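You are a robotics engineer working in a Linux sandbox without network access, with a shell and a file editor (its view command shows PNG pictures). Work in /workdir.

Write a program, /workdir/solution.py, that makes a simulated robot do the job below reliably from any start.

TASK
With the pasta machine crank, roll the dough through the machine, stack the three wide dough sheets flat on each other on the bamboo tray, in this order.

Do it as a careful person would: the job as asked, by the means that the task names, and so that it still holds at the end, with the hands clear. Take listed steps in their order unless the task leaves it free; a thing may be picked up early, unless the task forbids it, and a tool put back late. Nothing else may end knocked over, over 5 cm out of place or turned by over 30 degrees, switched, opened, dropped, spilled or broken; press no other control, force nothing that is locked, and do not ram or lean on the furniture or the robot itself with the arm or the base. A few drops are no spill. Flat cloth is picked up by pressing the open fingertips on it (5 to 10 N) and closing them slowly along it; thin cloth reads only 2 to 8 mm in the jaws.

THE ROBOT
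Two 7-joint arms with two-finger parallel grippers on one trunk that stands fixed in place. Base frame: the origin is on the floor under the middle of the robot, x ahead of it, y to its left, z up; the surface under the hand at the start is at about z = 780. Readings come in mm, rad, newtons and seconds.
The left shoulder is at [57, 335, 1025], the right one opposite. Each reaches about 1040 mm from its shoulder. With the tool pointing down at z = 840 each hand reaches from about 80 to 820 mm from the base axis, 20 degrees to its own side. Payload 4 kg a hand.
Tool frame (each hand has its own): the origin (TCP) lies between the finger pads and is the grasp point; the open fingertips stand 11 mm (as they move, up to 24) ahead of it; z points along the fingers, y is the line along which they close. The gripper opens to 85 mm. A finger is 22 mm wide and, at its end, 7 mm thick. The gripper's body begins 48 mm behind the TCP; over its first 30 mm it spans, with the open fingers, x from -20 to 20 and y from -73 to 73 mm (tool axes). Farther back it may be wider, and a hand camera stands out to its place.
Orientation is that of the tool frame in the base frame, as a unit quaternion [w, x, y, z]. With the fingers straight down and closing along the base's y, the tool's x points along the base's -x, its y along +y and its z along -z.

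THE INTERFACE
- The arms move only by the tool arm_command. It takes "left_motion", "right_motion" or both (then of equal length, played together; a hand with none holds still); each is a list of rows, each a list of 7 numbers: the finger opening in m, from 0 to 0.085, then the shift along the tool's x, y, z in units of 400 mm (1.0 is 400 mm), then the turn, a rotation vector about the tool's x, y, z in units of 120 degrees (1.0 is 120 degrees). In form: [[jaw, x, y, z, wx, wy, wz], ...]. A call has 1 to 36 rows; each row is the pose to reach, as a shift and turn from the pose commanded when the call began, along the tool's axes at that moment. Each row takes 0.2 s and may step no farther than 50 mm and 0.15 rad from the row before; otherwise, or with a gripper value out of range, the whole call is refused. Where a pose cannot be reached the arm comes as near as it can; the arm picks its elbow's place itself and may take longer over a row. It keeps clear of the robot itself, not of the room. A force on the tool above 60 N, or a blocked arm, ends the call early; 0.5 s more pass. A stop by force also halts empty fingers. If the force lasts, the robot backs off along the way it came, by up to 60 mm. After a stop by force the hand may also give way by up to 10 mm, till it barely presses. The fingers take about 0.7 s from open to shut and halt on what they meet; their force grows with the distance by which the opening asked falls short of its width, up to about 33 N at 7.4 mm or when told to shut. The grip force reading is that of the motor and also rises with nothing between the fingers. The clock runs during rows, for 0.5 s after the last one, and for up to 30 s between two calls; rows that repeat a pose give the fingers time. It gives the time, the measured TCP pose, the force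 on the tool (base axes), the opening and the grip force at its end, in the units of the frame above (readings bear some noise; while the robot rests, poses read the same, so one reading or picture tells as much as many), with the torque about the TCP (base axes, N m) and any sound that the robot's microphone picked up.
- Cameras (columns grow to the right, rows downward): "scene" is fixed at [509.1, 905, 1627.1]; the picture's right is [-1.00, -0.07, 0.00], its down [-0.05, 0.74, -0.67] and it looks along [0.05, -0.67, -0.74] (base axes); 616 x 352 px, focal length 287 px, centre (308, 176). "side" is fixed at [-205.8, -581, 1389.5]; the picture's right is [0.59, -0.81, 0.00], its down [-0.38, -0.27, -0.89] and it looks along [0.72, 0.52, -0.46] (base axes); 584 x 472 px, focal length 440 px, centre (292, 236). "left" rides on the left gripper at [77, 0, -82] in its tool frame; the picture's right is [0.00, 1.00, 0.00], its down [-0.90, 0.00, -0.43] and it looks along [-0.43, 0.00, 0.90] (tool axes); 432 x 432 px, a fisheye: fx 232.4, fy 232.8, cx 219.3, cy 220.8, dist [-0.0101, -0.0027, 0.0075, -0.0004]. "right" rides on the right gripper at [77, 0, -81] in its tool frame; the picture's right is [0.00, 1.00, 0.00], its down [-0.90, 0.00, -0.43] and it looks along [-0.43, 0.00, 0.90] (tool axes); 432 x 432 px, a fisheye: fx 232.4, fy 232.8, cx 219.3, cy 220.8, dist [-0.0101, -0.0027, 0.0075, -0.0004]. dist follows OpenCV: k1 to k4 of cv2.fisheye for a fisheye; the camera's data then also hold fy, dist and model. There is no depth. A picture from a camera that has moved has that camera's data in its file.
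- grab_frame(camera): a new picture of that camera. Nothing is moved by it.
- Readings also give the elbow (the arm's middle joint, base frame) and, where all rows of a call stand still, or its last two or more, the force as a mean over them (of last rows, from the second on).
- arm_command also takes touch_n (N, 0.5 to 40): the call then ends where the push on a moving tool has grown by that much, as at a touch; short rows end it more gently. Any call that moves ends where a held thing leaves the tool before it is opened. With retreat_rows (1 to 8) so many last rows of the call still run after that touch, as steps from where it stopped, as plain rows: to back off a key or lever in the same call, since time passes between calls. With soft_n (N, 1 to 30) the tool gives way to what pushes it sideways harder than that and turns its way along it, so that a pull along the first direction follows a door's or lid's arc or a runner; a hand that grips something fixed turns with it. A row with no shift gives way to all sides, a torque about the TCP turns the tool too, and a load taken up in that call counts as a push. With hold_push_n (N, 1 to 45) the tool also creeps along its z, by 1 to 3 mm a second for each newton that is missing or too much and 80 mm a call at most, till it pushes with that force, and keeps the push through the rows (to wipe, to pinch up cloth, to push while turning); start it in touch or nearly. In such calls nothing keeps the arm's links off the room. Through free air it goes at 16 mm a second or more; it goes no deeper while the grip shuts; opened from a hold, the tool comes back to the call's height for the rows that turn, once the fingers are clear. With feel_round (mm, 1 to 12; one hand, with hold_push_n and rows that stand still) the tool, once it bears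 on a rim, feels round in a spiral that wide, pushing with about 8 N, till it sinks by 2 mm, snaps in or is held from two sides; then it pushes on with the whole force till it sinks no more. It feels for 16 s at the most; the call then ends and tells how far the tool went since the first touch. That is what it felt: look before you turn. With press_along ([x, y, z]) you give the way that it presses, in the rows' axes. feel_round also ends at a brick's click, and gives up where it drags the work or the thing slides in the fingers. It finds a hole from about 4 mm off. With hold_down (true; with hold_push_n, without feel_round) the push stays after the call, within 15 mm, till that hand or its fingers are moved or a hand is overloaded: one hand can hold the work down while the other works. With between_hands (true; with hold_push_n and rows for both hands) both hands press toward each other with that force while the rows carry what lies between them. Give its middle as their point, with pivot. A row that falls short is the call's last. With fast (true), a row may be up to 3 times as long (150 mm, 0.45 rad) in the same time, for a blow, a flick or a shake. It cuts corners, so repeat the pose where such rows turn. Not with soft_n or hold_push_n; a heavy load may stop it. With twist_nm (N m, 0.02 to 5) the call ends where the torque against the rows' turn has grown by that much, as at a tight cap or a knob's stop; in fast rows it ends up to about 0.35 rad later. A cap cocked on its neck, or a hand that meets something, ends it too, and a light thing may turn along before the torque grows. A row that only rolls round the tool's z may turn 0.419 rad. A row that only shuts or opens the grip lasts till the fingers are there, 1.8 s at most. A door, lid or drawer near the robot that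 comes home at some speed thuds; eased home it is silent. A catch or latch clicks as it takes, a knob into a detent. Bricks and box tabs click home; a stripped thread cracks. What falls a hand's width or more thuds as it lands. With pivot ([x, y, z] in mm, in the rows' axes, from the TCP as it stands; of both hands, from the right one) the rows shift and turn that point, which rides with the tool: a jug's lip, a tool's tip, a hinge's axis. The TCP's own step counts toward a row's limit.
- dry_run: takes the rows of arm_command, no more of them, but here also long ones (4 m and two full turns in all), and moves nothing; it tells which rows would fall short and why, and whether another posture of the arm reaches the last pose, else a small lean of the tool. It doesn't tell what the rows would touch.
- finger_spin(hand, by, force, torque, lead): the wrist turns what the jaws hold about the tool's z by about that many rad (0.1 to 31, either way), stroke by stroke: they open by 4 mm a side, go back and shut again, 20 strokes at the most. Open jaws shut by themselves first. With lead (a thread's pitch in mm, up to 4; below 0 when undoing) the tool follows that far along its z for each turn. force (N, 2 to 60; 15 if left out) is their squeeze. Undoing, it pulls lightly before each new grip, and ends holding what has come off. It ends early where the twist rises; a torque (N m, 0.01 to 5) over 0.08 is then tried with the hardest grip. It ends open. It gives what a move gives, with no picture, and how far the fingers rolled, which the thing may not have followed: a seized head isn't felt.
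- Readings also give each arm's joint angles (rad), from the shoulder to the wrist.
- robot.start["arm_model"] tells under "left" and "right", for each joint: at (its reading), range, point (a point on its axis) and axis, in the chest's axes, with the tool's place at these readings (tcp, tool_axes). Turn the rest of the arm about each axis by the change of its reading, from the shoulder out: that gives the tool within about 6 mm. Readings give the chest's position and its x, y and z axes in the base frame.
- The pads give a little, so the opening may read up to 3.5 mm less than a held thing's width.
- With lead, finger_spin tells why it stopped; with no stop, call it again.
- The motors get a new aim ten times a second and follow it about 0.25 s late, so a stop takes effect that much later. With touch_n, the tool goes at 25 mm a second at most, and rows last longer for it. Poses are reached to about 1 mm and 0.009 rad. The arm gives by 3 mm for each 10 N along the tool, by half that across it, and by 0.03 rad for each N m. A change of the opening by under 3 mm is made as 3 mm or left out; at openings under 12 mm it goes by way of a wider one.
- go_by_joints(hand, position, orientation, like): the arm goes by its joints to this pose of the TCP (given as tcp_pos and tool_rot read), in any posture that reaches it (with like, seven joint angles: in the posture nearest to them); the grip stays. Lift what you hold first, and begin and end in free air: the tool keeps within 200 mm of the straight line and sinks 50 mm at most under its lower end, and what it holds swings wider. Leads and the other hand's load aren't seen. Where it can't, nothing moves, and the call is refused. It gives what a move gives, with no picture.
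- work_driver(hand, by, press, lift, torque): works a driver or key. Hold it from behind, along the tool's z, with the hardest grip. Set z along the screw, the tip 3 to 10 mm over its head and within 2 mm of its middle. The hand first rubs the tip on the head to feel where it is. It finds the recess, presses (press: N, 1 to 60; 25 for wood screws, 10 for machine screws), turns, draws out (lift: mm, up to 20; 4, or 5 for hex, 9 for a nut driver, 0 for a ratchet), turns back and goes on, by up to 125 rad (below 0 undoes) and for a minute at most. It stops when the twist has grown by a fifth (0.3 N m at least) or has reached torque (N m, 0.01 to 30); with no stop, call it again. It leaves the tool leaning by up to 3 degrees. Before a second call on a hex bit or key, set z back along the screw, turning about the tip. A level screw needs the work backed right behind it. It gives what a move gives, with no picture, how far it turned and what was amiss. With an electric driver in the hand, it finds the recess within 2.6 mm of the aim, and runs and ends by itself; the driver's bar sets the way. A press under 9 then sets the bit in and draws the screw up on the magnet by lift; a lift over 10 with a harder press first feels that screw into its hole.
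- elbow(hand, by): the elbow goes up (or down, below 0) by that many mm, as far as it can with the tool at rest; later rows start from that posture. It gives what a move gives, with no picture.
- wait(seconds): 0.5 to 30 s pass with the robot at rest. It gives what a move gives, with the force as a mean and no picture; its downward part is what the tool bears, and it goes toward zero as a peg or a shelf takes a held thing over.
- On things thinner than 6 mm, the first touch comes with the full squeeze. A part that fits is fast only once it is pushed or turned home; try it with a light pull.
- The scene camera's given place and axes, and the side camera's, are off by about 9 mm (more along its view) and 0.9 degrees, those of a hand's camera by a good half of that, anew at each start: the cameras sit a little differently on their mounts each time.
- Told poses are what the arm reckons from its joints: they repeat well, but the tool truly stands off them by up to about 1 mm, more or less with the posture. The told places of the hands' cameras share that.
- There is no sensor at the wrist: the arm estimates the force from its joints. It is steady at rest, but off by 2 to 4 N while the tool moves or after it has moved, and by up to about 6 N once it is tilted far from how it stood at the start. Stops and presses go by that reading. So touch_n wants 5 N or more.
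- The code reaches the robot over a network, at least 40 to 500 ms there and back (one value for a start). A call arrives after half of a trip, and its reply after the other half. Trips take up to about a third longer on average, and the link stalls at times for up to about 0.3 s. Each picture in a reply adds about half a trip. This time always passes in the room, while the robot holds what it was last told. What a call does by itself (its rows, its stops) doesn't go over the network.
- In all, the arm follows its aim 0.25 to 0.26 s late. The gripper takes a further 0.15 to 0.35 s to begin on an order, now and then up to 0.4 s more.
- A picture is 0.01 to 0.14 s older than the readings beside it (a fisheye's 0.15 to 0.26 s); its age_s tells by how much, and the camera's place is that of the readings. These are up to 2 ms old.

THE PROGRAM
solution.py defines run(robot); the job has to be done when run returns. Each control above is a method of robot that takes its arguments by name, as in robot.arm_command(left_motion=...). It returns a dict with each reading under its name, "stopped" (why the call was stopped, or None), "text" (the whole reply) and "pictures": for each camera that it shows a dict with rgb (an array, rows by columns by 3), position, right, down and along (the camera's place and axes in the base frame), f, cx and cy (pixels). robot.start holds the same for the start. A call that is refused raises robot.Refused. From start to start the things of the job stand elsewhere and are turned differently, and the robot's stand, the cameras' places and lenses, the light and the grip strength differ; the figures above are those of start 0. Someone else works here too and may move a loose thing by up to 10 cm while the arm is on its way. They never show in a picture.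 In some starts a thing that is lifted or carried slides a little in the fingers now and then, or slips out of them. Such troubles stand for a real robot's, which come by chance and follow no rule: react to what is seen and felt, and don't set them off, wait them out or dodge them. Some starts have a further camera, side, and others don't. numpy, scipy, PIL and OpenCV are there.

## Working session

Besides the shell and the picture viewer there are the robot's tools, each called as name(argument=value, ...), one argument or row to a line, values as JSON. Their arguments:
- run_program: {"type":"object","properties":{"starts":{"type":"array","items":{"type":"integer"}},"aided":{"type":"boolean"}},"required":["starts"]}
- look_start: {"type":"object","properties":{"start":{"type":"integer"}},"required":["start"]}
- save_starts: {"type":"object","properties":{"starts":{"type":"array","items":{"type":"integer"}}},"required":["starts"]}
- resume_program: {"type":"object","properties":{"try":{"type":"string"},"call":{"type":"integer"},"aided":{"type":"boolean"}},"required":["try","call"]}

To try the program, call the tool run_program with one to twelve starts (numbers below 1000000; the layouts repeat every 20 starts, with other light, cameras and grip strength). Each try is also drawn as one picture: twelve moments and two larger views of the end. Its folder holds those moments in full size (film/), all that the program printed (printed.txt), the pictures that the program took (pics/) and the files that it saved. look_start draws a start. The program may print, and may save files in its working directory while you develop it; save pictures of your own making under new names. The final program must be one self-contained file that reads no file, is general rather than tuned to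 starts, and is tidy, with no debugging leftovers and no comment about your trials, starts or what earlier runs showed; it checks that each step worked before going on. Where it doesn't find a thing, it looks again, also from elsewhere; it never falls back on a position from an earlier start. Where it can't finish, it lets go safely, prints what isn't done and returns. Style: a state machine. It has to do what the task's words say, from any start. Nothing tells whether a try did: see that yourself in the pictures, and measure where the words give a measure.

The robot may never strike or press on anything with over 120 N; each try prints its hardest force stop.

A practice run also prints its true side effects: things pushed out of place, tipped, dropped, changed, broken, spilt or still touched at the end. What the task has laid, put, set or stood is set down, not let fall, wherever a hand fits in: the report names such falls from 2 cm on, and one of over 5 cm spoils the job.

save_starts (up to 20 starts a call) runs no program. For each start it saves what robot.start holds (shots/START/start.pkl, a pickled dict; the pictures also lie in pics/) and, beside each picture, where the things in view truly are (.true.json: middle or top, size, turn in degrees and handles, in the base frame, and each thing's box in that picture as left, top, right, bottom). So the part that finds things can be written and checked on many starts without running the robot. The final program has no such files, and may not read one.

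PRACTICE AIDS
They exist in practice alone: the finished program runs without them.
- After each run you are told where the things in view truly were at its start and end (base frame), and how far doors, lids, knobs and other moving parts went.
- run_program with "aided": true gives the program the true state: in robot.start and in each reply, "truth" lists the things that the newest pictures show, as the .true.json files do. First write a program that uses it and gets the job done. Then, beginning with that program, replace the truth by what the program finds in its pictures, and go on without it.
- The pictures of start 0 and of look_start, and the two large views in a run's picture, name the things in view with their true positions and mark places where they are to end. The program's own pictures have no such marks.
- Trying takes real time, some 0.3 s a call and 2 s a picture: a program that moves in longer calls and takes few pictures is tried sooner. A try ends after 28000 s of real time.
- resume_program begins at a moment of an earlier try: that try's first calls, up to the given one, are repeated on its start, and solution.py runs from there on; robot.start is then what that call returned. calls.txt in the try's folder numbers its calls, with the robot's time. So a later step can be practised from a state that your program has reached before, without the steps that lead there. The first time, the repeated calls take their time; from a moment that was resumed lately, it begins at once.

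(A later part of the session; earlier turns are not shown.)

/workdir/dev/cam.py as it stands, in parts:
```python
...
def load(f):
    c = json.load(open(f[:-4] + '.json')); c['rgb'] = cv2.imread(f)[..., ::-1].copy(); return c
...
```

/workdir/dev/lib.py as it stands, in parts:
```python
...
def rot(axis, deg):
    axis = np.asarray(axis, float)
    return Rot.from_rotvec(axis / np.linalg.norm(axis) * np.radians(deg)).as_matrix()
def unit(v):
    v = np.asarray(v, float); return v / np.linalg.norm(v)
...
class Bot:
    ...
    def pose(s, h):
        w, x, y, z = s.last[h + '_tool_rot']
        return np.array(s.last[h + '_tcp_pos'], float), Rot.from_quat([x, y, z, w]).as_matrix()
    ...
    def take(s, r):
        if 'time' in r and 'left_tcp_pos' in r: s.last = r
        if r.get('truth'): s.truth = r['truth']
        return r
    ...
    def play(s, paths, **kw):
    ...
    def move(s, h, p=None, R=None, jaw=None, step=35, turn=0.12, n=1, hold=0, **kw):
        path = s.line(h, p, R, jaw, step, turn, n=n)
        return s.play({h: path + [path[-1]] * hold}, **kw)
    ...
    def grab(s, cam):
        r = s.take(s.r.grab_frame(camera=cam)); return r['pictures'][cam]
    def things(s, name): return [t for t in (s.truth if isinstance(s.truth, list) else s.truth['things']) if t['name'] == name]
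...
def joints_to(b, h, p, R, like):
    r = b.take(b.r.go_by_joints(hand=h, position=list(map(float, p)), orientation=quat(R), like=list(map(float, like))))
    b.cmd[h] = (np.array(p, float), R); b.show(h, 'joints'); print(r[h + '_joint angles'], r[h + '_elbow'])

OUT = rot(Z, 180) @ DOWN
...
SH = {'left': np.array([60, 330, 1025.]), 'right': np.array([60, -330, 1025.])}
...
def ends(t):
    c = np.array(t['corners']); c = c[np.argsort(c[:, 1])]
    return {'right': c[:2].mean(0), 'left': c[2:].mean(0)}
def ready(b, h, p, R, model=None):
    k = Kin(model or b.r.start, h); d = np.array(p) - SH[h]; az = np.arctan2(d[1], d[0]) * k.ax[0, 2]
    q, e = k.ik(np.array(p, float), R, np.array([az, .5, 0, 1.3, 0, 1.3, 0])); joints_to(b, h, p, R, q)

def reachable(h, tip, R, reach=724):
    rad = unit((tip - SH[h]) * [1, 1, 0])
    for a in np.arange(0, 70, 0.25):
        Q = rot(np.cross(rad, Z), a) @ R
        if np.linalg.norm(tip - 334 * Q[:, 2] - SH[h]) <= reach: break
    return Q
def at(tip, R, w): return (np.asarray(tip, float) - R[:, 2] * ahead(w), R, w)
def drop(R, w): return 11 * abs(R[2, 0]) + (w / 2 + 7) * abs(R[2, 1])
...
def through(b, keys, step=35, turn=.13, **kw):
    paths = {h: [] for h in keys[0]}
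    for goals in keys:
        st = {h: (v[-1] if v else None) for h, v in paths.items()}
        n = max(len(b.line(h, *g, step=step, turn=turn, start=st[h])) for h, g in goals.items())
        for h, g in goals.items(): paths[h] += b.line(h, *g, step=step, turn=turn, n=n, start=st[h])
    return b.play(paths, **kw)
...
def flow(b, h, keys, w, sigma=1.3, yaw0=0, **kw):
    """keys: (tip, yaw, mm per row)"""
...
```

```bash
cd /workdir && cat dev/e14.py && echo ------- && cat dev/e3.py && echo ------ && cat dev/e16.py && cat dev/tail.py && cat dev/cam.py dev/m.py dev/p.sh
```

```text
VAR = {3: (60, 40, 16, 85, 30), 9: (60, 46, 16, 46, 35), 18: (52, 44, 12, 85, 25), 6: (60, 50, 16, 70, 35), 16: (56, 40, 18, 46, 30)}
def run_(robot):
    b = Bot(robot); h = 'right'; w0, s0, sh, v, pull = VAR[layout(robot)]; print(VAR[layout(robot)]); gap = 3.8
    sheets = sorted(b.things('dough sheet'), key=lambda t: t['centre'][0]); tray = b.things('bamboo tray')[0]
    T = rot(Z, tray['yaw'] + 90); corner = np.array(tray['centre']) + T @ [-210, -175, 0]; corner[2] = 790
    goal0 = corner + T @ [66, 70, 0]; d = unit((goal0 - SH[h]) * [1, 1, 0]); yaw = np.degrees(np.arctan2(d[1], d[0])) - 90; B = rot(Z, yaw) @ OUT
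    kmax = 1042 - np.linalg.norm((goal0 - SH[h])[:2]); print('kmax', kmax)
    park = at([400, 760, 980], rot(Z, 20) @ OUT, 85)
    ready(b, 'left', *park[:2]); ready(b, 'right', [560, -330, 1030], OUT)
    for i, t in enumerate(sheets):
        c = np.array(t['centre']); e = np.array([c[0], ends(t)['right'][1], 780]); tip = e + Y * s0; goal = goal0 + Z * 2.5 * i
        def wg(): l = b.last; return f"{l[h + '_grip_width']}/{l[h + '_grasp_force']}"
        def st(tag):
            l = b.last; s = max([k for k in b.things('dough sheet') if k['centre'][1] > 100] or b.things('dough sheet'), key=lambda k: k['centre'][2])
            k = np.sort((np.array(s['corners']) - goal) @ d)
            print(f"{tag} {wg()} top{s['top_z']-790:.0f} {k.astype(int).tolist()}", (l['stopped'] or '')[11:60], 'SHORT' * ('reach' in l['text']), end=' | ', flush=True); return s
        R = reachable(h, tip + Z * 8, OUT, 731)
        P = lambda w, up: at(tip + sh * Y * min(1, (w0 - w) / (w0 - 8)) + Z * (up + drop(R, 0)), R, w)
        Q = lambda p, w, B=OUT: {h: at(p, reachable(h, p, B), w)}
        through(b, [Q(tip + [-15, 0, 45], w0), {h: P(w0, 7)}], step=30)
        b.move(h, P(w0, -6)[0], R, touch_n=5, step=2); dz = b.pose(h)[0][2] - P(w0, 0)[0][2]
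        b.play({h: [P(w, dz) for w in np.r_[np.linspace(w0, 8, int((w0 - 8) / 3.3) + 1)[1:], 8, 8]]}, hold_push_n=5, press_along=list(map(float, -R[2]))); print(); print(wg(), end=' ')
        b.play({h: [P(8, 4)] * 3}); b.play({h: [P(gap, 4)] * 5}); print(wg(), end=' ')
        tip = tip + sh * Y; Lh = ends(t)['left'][1] - tip[1]
        r, n = flow(b, h, [(tip + [0, k, z], 0, 18) for k, z in [(0, 15), (6, 30), (18, 50), (40, 80)]], gap); print(wg(), f'Lh{Lh:.0f}', end=' ')
        if r['stopped'] or max(k['top_z'] for k in b.things('dough sheet')) < 850: print('LOST'); continue
        Lh += 12; k1 = min(kmax, Lh + 45); t0 = b.last['time']
        keys = [(tip + [0, Lh - 42, Lh], 0, v * .6), ([tip[0] - 20, tip[1] + 230, 1075], yaw * .3, v), ([goal[0] + 70, tip[1] + 520, 1075], yaw * .8, v), (goal + d * k1 + Z * (Lh + 30), yaw, v * .8),
                (goal + d * (k1 - 10) + Z * (Lh + 18), yaw, 12), (goal + d * (Lh - 55) + Z * (Lh - 25), yaw, 22), (goal + d * 40 + Z * 80, yaw, 18)]
        r, n = flow(b, h, keys, gap, **(dict(fast=True) if v > 49 else {})); s = st(f"carry{n} {b.last['time'] - t0:.1f}s"); b.grab('left')
        if s['top_z'] < 850: continue
        flow(b, h, [(goal + d * k + Z * z, yaw, 16) for k, z in [(18, 50), (6, 30), (0, 15), (-2, 9)]], gap, yaw0=yaw); st('laid')
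        R = reachable(h, goal + d * 18 + Z * 25, B); yy = R[:, 1] * np.sign(R[:, 1] @ d)
        N = lambda k, z, w: at(goal + d * k + Z * z + yy * (w / 2 + 7), R, w)
        through(b, [{h: N(-10, 5, gap)}, {h: N(-10, 5, 14)}, {h: N(-10, 5, 26)}, {h: N(-10, 6, 40)}, {h: N(-10, 6, 40)}])
        b.move(h, N(-10, -6, 40)[0], R, touch_n=5, step=2); dz = b.pose(h)[0][2] - N(-10, 0, 40)[0][2]
        b.play({h: [N(-10 - k, dz, 40) for k in np.linspace(0, pull, 9)[1:]]}, hold_push_n=4, press_along=list(map(float, -R[2]))); st(f'spread {dz:.1f}')
        through(b, [{h: N(-10 - pull, 20, 40)}, {h: N(-20 - pull, 55, 40)}], step=12); s = st('free')
        if s['top_z'] > 835: print('STUCK'); b.grab(h); return
        through(b, [Q(np.array([450, 0, 1000.]), 40), Q(np.array([640, c[1] - 30, 950.]), 40)])
        L = lambda k, z, w=0, a=0: {'left': at(goal + d * k + B[:, 0] * a + Z * z, B, w)}
        through(b, [L(50, 110, 85, -15)]); b.grab('left')
        through(b, [L(-12, 30)]); through(b, [L(-12, 2.5), L(-12, 2.5), L(-12, 20)], step=6); through(b, [L(50, 110, 85, -15)]); st('stamped'); b.grab('left')
        through(b, [{'left': park}])
-------
OUT = rot(Z, 180) @ DOWN
def crank(robot):
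    b = Bot(robot); h = 'right'; k = Kin(robot.start, h)
    c = b.things('pasta machine crank')[0]
    ax = unit([1, -0.0524, 0]); H = np.array(c['handles'][0]); P = np.array(c['pivot'])
    C = P + ax * ((H - P) @ ax)
    R = rot(Z, -3) @ DOWN
    p = H + [30, 0, 200]
    q, e = k.ik(p, R, np.array([0.393, 0.487, 1.119, 1.389, -0.435, 1.527, -2.447]), C[1] + 330); print(q, e)
    joints_to(b, h, p, R, q)
    R0 = rot(ax, -18) @ R
    b.move(h, H - R0[:, 2] * 70, R0, 50)
    b.move(h, H, R0, 34, step=15); b.show(h, 'at')
    S = 30
    for q in range(22):
        path = [(*b.cmd[h], 12)]
        path += [(C + rot(ax, q * S + a) @ (H - C), rot(ax, a) @ R0, 12) for a in np.linspace(0, S, 6)[1:]]
        r = b.play({h: path}); b.show(h, f'q{q}'); print(r[h + '_joint angles'], r[h + '_elbow'])
        if r['stopped']: break
        st = (*b.cmd[h], 34)
        b.play({h: [st] + b.line(h, R=R0, start=st, turn=0.14)})
        if q % 3 == 2: b.grab('side'); b.tell('pasta machine crank', 'flattened dough piece')
    b.move(h, jaw=50); b.move(h, b.cmd[h][0] - R0[:, 2] * 60); b.move(h, [*b.cmd[h][0][:2], 1030], R)
    b.move(h, C + [190, 0, 150], R, 85); b.grab(h)
    b.move(h, C + [230, 200, 100], R); b.move(h, C + [230, 200, -20], R); b.grab(h); b.tell('flattened dough piece')
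def pinch(robot):
    b = Bot(robot); h = 'right'
    b.move('left', [450, 400, 1100])
    b.move(h, [550, -200, 1050], rot(Z, -90) @ DOWN); b.move(h, R=OUT)
    for i, (p, R, w) in enumerate((([676, -194, 0], OUT, 24), ([743, -196, 0], OUT, 16), ([798, -182, 0], rot(Y, -9) @ OUT, 24))):
        p = np.array(p, float); p[2] = 782; z = R[:, 2]
        b.move(h, p - z * 36 + [0, 0, 100], R, w); b.move(h, p - z * 36, R, w)
        b.move(h, p - z * 12, R, touch_n=5, step=2); b.show(h, 'touch')
        b.move(h, jaw=0, n=6, hold=2, hold_push_n=7); b.show(h, 'pinch'); b.grab(h); b.tell('dough sheet')
        g = b.cmd[h][0]
        b.move(h, g + [0, -5, 25], step=8); b.sync(h)
        b.move(h, g + [0, -60, 120], step=15); b.move(h, g + [0, -140, 220], step=15); b.show(h, 'lift'); b.grab(h); b.grab('side'); b.tell('dough sheet')
        x = 260 + 85 * (2 - i)
        b.move(h, [x, -170, 1025], OUT, step=20); b.show(h, 'carried')
        b.move(h, [x, -170, 975], step=10); b.grab('side'); b.tell('dough sheet')
        b.move(h, [x, -130, 945], step=10); b.move(h, [x, -20, 835], step=10); b.move(h, [x, -5, 808], step=10); b.grab(h)
        b.move(h, jaw=20); b.move(h, b.cmd[h][0] + [0, 0, 40]); b.move(h, [x, -80, 850], jaw=85); b.grab(h); b.tell('dough sheet')
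        b.move(h, b.cmd[h][0] + [0, -80, 100])
def run(robot):
    (crank if robot.start['right_tcp_pos'][1] < -350 else pinch)(robot)
------
SEQ = [(8, 3.8), (8, 12, 6, 10, 3.8), (10, 14, 7.5, 11, 5.5, 9, 3.8), (8, 12, 3.8)]
def run_(robot):
    b = Bot(robot); h = 'right'; L = layout(robot); w0, sh = 58, 16; n = {12: 0, 14: 1, 18: 2, 5: 3}[L]
    xs = sorted(t['centre'][0] for t in b.things('dough sheet')); ready(b, 'right', [560, -330, 1030], OUT)
    def wg(): l = b.last; return f"{l[h + '_grip_width']}/{l[h + '_grasp_force']}"
    for kind in ('right', 'left'):
      for i in range(3):
        seq = SEQ[n % 4]; n += 1; mid = seq[0]
        S = lambda: min(b.things('dough sheet'), key=lambda t: abs(t['centre'][0] - xs[i]))
        t = S(); c = np.array(t['centre']); o = -Y if kind == 'left' else Y
        tip = np.array([c[0], ends(t)[kind][1] + o[1] * 38, 780])
        R = reachable(h, tip + Z * 8, OUT, 731)
        P = lambda w, up, u=None: at(tip + sh * o * (min(1, (w0 - w) / (w0 - mid)) if u is None else u) + Z * (up + drop(R, 0)), R, w)
        Q = lambda p, w, B=OUT: {h: at(p, reachable(h, p, B), w)}
        through(b, [Q(tip + [-15, 0, 50], w0), {h: P(w0, 7)}], step=30)
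        b.move(h, P(w0, -6)[0], R, touch_n=5, step=2); dz = b.pose(h)[0][2] - P(w0, 0)[0][2]
        b.play({h: [P(w, dz) for w in np.linspace(w0, mid, int((w0 - mid) / 3.3) + 1)[1:]]}, hold_push_n=6, press_along=list(map(float, -R[2]))); print(f'\n{kind[0]}{i} [{mid}]', wg(), end=' ')
        b.play({h: [P(mid, 4)]}); print(wg(), end=' '); b.take(robot.wait(seconds=.5)); print(wg(), end=' ')
        for k, w in enumerate(seq[1:]):
            if w > 8: b.play({h: [P(w, 4.5, 1)] * 2}); continue
            b.play({h: [P(w, 3, 1)]}); print(f'[{w}]', wg(), end=' ')
            for _ in range(2): b.take(robot.wait(seconds=.5)); print(wg(), end=' ')
        print(f"h{S()['top_z']-780:.0f}", end=' '); g = tip + sh * o
        through(b, [Q(g + Z * 4, 24)] * 3 + [Q(g + Z * 50 + o * 10, 24)], step=15)
        if S()['top_z'] > 822: print('STUCK'); b.grab(h); return
def run(robot):
    import traceback
    try: run_(robot)
    except Exception: tb = traceback.format_exc(); print(tb[-700:]); print(" " * 2500); print(tb[-80:])
    else: print(' ' * 2500)
import json, numpy as np, cv2
def load(f):
    c = json.load(open(f[:-4] + '.json')); c['rgb'] = cv2.imread(f)[..., ::-1].copy(); return c
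def project(c, P):
    Q = (np.asarray(P, float) - c['position']) @ np.array([c['right'], c['down'], c['along']]).T
    if c.get('dist') is not None:
        r = np.hypot(Q[..., 0], Q[..., 1]) + 1e-9; th = np.arctan2(r, Q[..., 2]); k = c['dist']; s = th * (1 + k[0]*th**2 + k[1]*th**4 + k[2]*th**6 + k[3]*th**8) / r
    else: s = 1 / Q[..., 2]
    return np.stack([c['cx'] + c['f'] * s * Q[..., 0], c['cy'] + c.get('fy', c['f']) * s * Q[..., 1]], -1)
def ortho(c, x0, x1, y0, y1, z, s=1.0):
    x, y = np.meshgrid(np.arange(x1, x0, -s), np.arange(y1, y0, -s), indexing='ij')
    uv = project(c, np.stack([x, y, 0 * x + z], -1)).astype('f4')
    return cv2.remap(c['rgb'], uv[..., 0], uv[..., 1], cv2.INTER_LINEAR)
def grid(ims, cols, out):
    h = max(i.shape[0] for i in ims); w = max(i.shape[1] for i in ims); M = np.zeros((-(-len(ims) // cols) * h, cols * w, 3), np.uint8)
    for k, i in enumerate(ims): M[k//cols*h:k//cols*h+i.shape[0], k%cols*w:k%cols*w+i.shape[1]] = i
    cv2.imwrite(out, M[..., ::-1])
#!/usr/bin/env python3
import sys,glob,numpy as np,cv2,os
# usage: m.py out cols scale [crop=x0,y0,x1,y1] files...
out,cols,sc=sys.argv[1],int(sys.argv[2]),float(sys.argv[3]); fs=sys.argv[4:]; crop=None
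if fs[0].startswith('crop='): crop=list(map(int,fs[0][5:].split(','))); fs=fs[1:]
ims=[]
for f in fs:
    a=cv2.imread(f)
    if crop: a=a[crop[1]:crop[3],crop[0]:crop[2]]
    a=cv2.resize(a,None,fx=sc,fy=sc,interpolation=cv2.INTER_CUBIC if sc>1 else cv2.INTER_AREA)
    cv2.putText(a,(f.split('/')[1][:3]+':' if f.startswith('runs') else '')+os.path.basename(f)[:-4],(3,12),0,0.4,(255,255,255),1); ims.append(a)
h=max(i.shape[0] for i in ims); w=max(i.shape[1] for i in ims)
rows=(len(ims)+cols-1)//cols; M=np.zeros((rows*h,cols*w,3),np.uint8)
for k,i in enumerate(ims): M[k//cols*h:k//cols*h+i.shape[0],k%cols*w:k%cols*w+i.shape[1]]=i
cv2.imwrite(out,M)
#!/bin/bash
grep -v "^ *$" runs/$1/printed.txt | sed 's/  */ /g; s/\[ /[/g; s/, /,/g' | cut -c1-${2:-200}
```

View /workdir/start0/pics/000_scene.png

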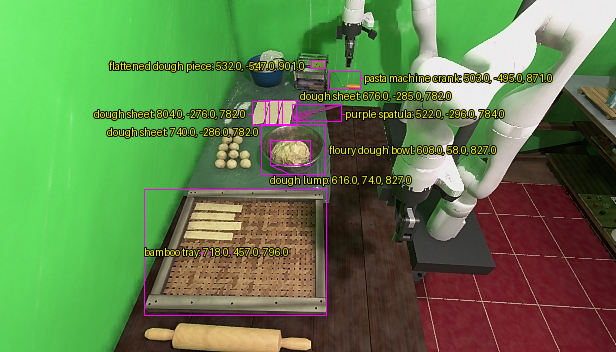

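View /workdir/start0/pics/000_right.png

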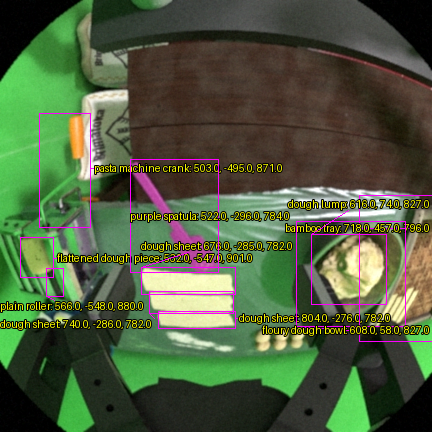

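```bash
cd /workdir && python3 -c "
import json
for cam in ('scene','right'):
    t=json.load(open(f'shots/0/pics/000_{cam}.true.json'))
    ts=t if isinstance(t,list) else t['things']
    if not isinstance(t,list): print({k:v for k,v in t.items() if k!='things'})
    for k in ts:
        if cam=='scene' or 'pasta' in k['name']: print(json.dumps(k))
"; ls runs; nproc; free -g
```

```text
{'time_s': 0.0}
{"name": "pasta machine crank", "centre": [503.0, -495.0, 871.0], "handles": [[343.0, -431.0, 848.0]], "moves": "turns", "axis": [1.0, -0.05, 0.0], "pivot": [567.0, -519.0, 880.0], "now": -0.0, "shut_open": [0.0, 360.0], "box": [328, 71, 360, 89]}
{"name": "flattened dough piece", "centre": [532.0, -547.0, 901.0], "corners": [[567.0, -531.0, 885.0], [498.0, -528.0, 889.0], [495.0, -563.0, 909.0], [564.0, -567.0, 911.0]], "top_z": 916.0, "box": [311, 60, 325, 68]}
{"name": "dough sheet", "centre": [804.0, -276.0, 782.0], "corners": [[832.0, -367.0, 782.0], [824.0, -171.0, 782.0], [779.0, -185.0, 781.0], [774.0, -359.0, 782.0]], "top_z": 783.0, "box": [252, 101, 269, 125]}
{"name": "dough sheet", "centre": [740.0, -286.0, 782.0], "corners": [[766.0, -372.0, 781.0], [767.0, -182.0, 781.0], [723.0, -180.0, 781.0], [708.0, -372.0, 781.0]], "top_z": 783.0, "box": [265, 100, 282, 125]}
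{"name": "dough sheet", "centre": [676.0, -285.0, 782.0], "corners": [[703.0, -182.0, 781.0], [649.0, -191.0, 781.0], [636.0, -373.0, 782.0], [702.0, -380.0, 781.0]], "top_z": 783.0, "box": [278, 100, 296, 125]}
{"name": "bamboo tray", "centre": [718.0, 457.0, 796.0], "size": [420.0, 490.0, 32.0], "yaw": -88.0, "tilt": 0, "foot_top_z": [780.0, 812.0], "box": [144, 189, 326, 315]}
{"name": "purple spatula", "centre": [522.0, -296.0, 784.0], "size": [266.0, 60.0, 8.0], "yaw": -151.0, "tilt": 0, "foot_top_z": [780.0, 788.0], "box": [292, 104, 341, 121]}
{"name": "plain roller", "centre": [566.0, -548.0, 880.0], "moves": "turns", "axis": [-1.0, 0.05, 0.0], "pivot": [566.0, -548.0, 880.0], "now": -0.0, "shut_open": [0.0, 360.0]}
{"name": "floury dough bowl", "centre": [608.0, 58.0, 827.0], "size": [252.0, 248.0, 94.0], "yaw": -90.0, "tilt": 0, "foot_top_z": [780.0, 875.0], "box": [261, 124, 325, 174]}
{"name": "dough lump", "centre": [616.0, 74.0, 827.0], "corners": [[698.0, 72.0, 829.0], [602.0, 155.0, 822.0], [543.0, 51.0, 809.0], [634.0, -14.0, 820.0]], "top_z": 893.0, "box": [270, 140, 310, 165]}
{'time_s': 0.0}
{"name": "pasta machine crank", "centre": [503.0, -495.0, 871.0], "handles": [[343.0, -431.0, 848.0]], "moves": "turns", "axis": [1.0, -0.05, 0.0], "pivot": [567.0, -519.0, 880.0], "now": -0.0, "shut_open": [0.0, 360.0], "box": [39, 113, 90, 227]}
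002_start5
003_start14
004_start14
004_start5
005_start1
005_start5
006_start1
007_start16
007_start18
007_start2
008_start1
008_start14
008_start16
008_start2
009_start2
010_start2
011_start1
011_start11
011_start12
011_start13
011_start4
011_start6
012_start1
012_start16
012_start2
012_start4
013_start1
013_start11
013_start4
013_start6
014_start16
014_start18
014_start2
014_start5
015_start16
015_start18
015_start2
015_start5
016_start1
016_start11
016_start16
016_start18
016_start2
016_start4
016_start5
016_start6
017_start16
017_start18
017_start3
017_start6
017_start9
018_start1
018_start11
018_start12
018_start13
018_start14
018_start3
018_start4
019_start12
019_start14
019_start18
019_start5
2
               total        used        free      shared  buff/cache   available
Mem:               3           0           3           0           0           3
Swap:              0           0           0
```

```bash
cd /workdir && ls runs/017_start6/pics runs/017_start16/pics runs/017_start6 | head -70; bash dev/p.sh 017_start6 330; bash dev/p.sh 017_start16 330
```

```text
runs/017_start16/pics:
000_left.json
000_left.png
000_right.json
000_right.png
000_scene.json
000_scene.png
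000_side.json
000_side.png
016_left.json
016_left.png
027_left.json
027_left.png
032_left.json
032_left.png
046_left.json
046_left.png
057_left.json
057_left.png
062_left.json
062_left.png
075_left.json
075_left.png
085_left.json
085_left.png
090_left.json
090_left.png

runs/017_start6:
calls.txt
film
film.png
pics
printed.txt
solution.py

runs/017_start6/pics:
000_left.json
000_left.png
000_right.json
000_right.png
000_scene.json
000_scene.png
000_side.json
000_side.png
015_left.json
015_left.png
025_left.json
025_left.png
030_left.json
030_left.png
043_left.json
043_left.png
050_right.json
050_right.png
(60,50,16,70,35)
kmax 251.6395872628574
[joints] wall=8 t=6.9 p=[400.2 760.1 991.1] dp=[0.2 0.1 0.1] F=[-0.8,-0.3,-0.4] w=85.3 g=0.0 
[-0.962,0.616,-0.108,1.176,0.065,1.353,0.511] [195.1,532.1,1369.2]
[joints] wall=17 t=14.8 p=[559.7 -329.9 1029.8] dp=[-0.3 0.1 -0.2] F=[-0.2,0.3,0.0] w=85.3 g=0.0 
[-0.019,0.473,-0.028,1.292,0.014,1.379,-0.009] [250.9,-339.1,1399.0]
7.1/0.9 4.1/0.3 4.1/0.7 Lh124 carry30 6.6s 4.1/0.5 top100 [40,41,129,141] | laid 4.1/0.1 top29 [-10,-7,129,141] | spread 2.2 40.8/0.1 top24 [-34,-25,116,130] | free 40.5/0.0 top24 [-31,-25,116,130] | stamped 40.5/0.1 top12 [-31,-26,116,130] | 
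6.1/0.5 4.1/0.3 4.4/0.3 Lh125 carry31 7.2s 4.8/4.6 top93 [19,26,138,139] | laid 5.1/5.9 top23 [-29,-7,127,138] | spread 1.7 39.4/0.0 top26 [-55,-46,134,136] | free 39.1/0.0 top83 [-71,-53,101,102] | STUCK
(56,40,18,46,30)
kmax 213.3794875663216
[joints] wall=7 t=6.7 p=[399.7 759.9 990.4] dp=[-0.3 -0.1 -0.6] F=[0.6,1.4,2.6] w=85.3 g=0.1 
[-0.962,0.613,-0.108,1.183,0.065,1.344,0.51] [194.1,530.9,1369.0]
[joints] wall=15 t=14.8 p=[559.5 -330.1 1029.7] dp=[-0.5 -0.1 -0.3] F=[1.4,-0.6,0.9] w=85.3 g=0.0 
[-0.012,0.473,-0.012,1.29,0.003,1.381,0.005] [251.9,-338.1,1399.2]
7.2/1.1 3.6/2.8 3.2/2.3 Lh132 carry39 9.4s 3.2/1.8 top92 [25,35,153,166] | laid 3.2/1.4 top22 [-28,-14,158,164] | spread 1.7 40.7/0.1 top17 [-45,-19,158,164] | free 40.3/0.0 top17 [-42,-19,158,164] | stamped 40.0/0.1 top11 [-46,-23,158,164] | 
6.8/1.3 3.6/0.4 4.0/0.8 Lh133 carry39 9.2s 4.0/0.7 top96 [29,32,151,153] | laid 4.0/1.3 top26 [-13,-10,149,151] | spread 1.2 40.7/0.0 top22 [-28,-26,142,144] | free 39.6/0.0 top22 [-26,-24,142,144] | stamped 39.6/0.0 top13 [-25,-18,142,144] | 
6.8/0.3 4.0/0.1 3.6/0.5 Lh127 carry39 9.3s 3.6/1.0 top99 [30,39,125,147] | laid 3.6/1.2 top30 [-15,-8,122,144] | spread 0.2 41.8/0.1 top29 [-20,-16,117,139] | free 40.0/0.1 top28 [-18,-13,117,139] | stamped 40.0/0.1 top17 [-16,-11,117,139] | 
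```

```bash
cd /workdir && python3 dev/m.py /tmp/a.png 3 1 runs/017_start16/pics/0{16,27,32,46,57,62,75,85,90}_left.png
```

```text
(no output)
```

View /tmp/a.png

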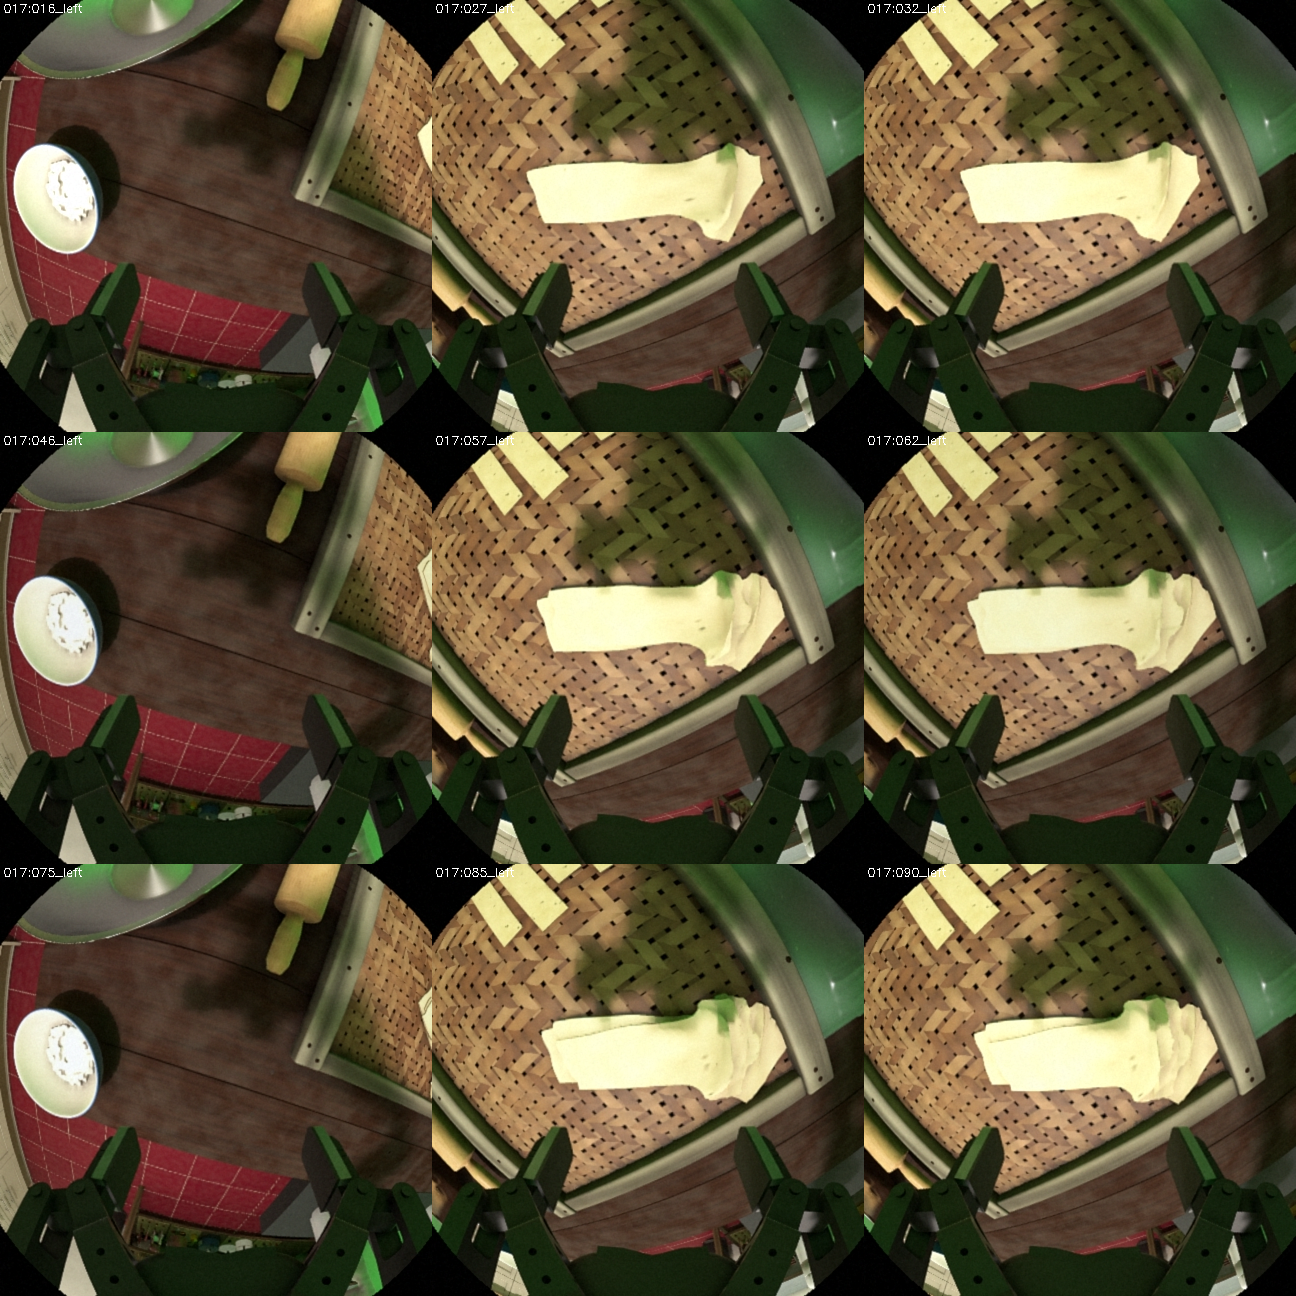

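```bash
cd /workdir && cat > dev/e17.py <<'EOF'
def run_(robot):
    b = Bot(robot); h = 'right'; w0, s0, sh, v = 58, 38, 16, 70
    sheets = sorted(b.things('dough sheet'), key=lambda t: t['centre'][0]); tray = b.things('bamboo tray')[0]
    T = rot(Z, tray['yaw'] + 90); corner = np.array(tray['centre']) + T @ [-210, -175, 0]; corner[2] = 790
    goal0 = corner + T @ [70, 74, 0]; d = unit((goal0 - SH[h]) * [1, 1, 0]); yaw = np.degrees(np.arctan2(d[1], d[0])) - 90; B = rot(Z, yaw) @ OUT
    kmax = 1042 - np.linalg.norm((goal0 - SH[h])[:2]); print('kmax', int(kmax))
    park = at(goal0 + [-90, 300, 130], rot(X, -25) @ OUT, 85)
    ready(b, 'left', corner + [110, 130, 240], OUT); ready(b, 'right', [560, -330, 1030], OUT); b.grab('left'); b.grab(h)
    Q = lambda p, w, B=OUT: {h: at(p, reachable(h, p, B), w)}
    through(b, [{'left': park}]); b.grab('left')
    def wg(): l = b.last; return f"{l[h + '_grip_width']}/{l[h + '_grasp_force']}"
    for i, t in enumerate(sheets):
        through(b, [Q(np.array(t['centre']) + [-30, 0, 110], 85)]); b.grab(h)
        t = min(b.things('dough sheet'), key=lambda k: np.linalg.norm(np.array(k['centre']) - t['centre']))
        c = np.array(t['centre']); e = np.array([c[0], ends(t)['right'][1], 780]); tip = e + Y * s0; goal = goal0 + Z * 2.5 * i
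        def st(tag):
            l = b.last; s = max([k for k in b.things('dough sheet') if k['centre'][1] > 100] or b.things('dough sheet'), key=lambda k: k['centre'][2])
            k = np.sort((np.array(s['corners']) - goal) @ d)
            print(f"{tag} {wg()} top{s['top_z']-790:.0f} {k.astype(int).tolist()}", (l['stopped'] or '')[11:50], 'SHORT' * ('reach' in l['text']), end='| ', flush=True); return s
        R = reachable(h, tip + Z * 8, OUT, 731)
        P = lambda w, up, u=None: at(tip + sh * Y * (min(1, (w0 - w) / (w0 - 8)) if u is None else u) + Z * (up + drop(R, 0)), R, w)
        through(b, [Q(tip + [-15, 0, 45], w0), {h: P(w0, 7)}], step=30)
        b.move(h, P(w0, -6)[0], R, touch_n=5, step=2); dz = b.pose(h)[0][2] - P(w0, 0)[0][2]
        b.play({h: [P(w, dz) for w in np.linspace(w0, 8, int((w0 - 8) / 3.3) + 1)[1:]]}, hold_push_n=6, press_along=list(map(float, -R[2]))); print(); print(wg(), end=' ')
        b.play({h: [P(8, 4)] * 2})
        for wide, gap in ((12, 5.8), (10, 4.8), (9, 3.8)):
            b.play({h: [P(wide, 4.5, 1)] * 2}); b.play({h: [P(gap, 3, 1)]}); b.take(robot.wait(seconds=.5)); print(f'[{gap}]', wg(), end=' ')
            if b.last[h + '_grasp_force'] >= 1.5: break
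        tip = tip + sh * Y; Lh = ends(t)['left'][1] - tip[1]
        r, n = flow(b, h, [(tip + [0, k, z], 0, 18) for k, z in [(0, 15), (6, 30), (18, 50), (40, 80)]], gap); print('lift', wg(), f'Lh{Lh:.0f}', end=' '); b.grab(h)
        if r['stopped'] or max(k['top_z'] for k in b.things('dough sheet')) < 850: print('LOST'); continue
        Lh += 12; k1 = min(kmax, Lh + 45); t0 = b.last['time']
        keys = [(tip + [0, Lh - 42, Lh], 0, v * .6), ([tip[0] - 20, tip[1] + 230, 1075], yaw * .3, v), ([goal[0] + 70, tip[1] + 520, 1075], yaw * .8, v), (goal + d * k1 + Z * (Lh + 30), yaw, v * .8),
                (goal + d * (k1 - 10) + Z * (Lh + 18), yaw, 12), (goal + d * (Lh - 55) + Z * (Lh - 25), yaw, 22), (goal + d * 40 + Z * 80, yaw, 18)]
        r, n = flow(b, h, keys, gap, fast=True); x = r['stopped']; b.grab('left'); s = st(f"carry {b.last['time'] - t0:.1f}s")
        if s['top_z'] < 850: print('DROPPED', x); return
        flow(b, h, [(goal + d * k + Z * z, yaw, 16) for k, z in [(18, 50), (6, 30), (0, 15 + 2 * i), (-2, 9 + 2 * i)]], gap, yaw0=yaw); print('laid', wg(), end=' ')
        through(b, [Q(goal - d * 2 + Z * (9 + 2 * i), gap, B)] + [Q(goal - d * 2 + Z * (14 + 2 * i), 22, B)] * 4)
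        through(b, [Q(goal - d * 18 + Z * 35, 22, B), Q(goal - d * 20 + Z * 55, 22, B)], step=10); b.grab('left'); s = st('free')
        if s['top_z'] > 835: print('STUCK'); b.grab(h); return
        through(b, [Q(np.array([450, 0, 1000.]), 40), Q(np.array([640, c[1] - 30, 950.]), 40)])
        L = lambda k, z, w=0, a=0: {'left': at(goal + d * k + B[:, 0] * a + Z * z, B, w)}
        through(b, [L(50, 110, 85, -15)]); b.grab('left')
        through(b, [L(-6, 40)]); through(b, [L(-6, 2.5), L(-6, 2.5), L(-6, 20)], step=6); through(b, [L(50, 110, 85, -15)]); b.grab('left'); st('stamped')
        through(b, [{'left': park}])
EOF
sed -i "s/b.cmd\[h\] = (np.array(p, float), R); b.show(h, 'joints'); print(r\[h + '_joint angles'\], r\[h + '_elbow'\])/b.cmd[h] = (np.array(p, float), R)/" dev/lib.py
cat dev/lib.py dev/e17.py dev/tail.py > solution.py
```

```text
(no output)
```

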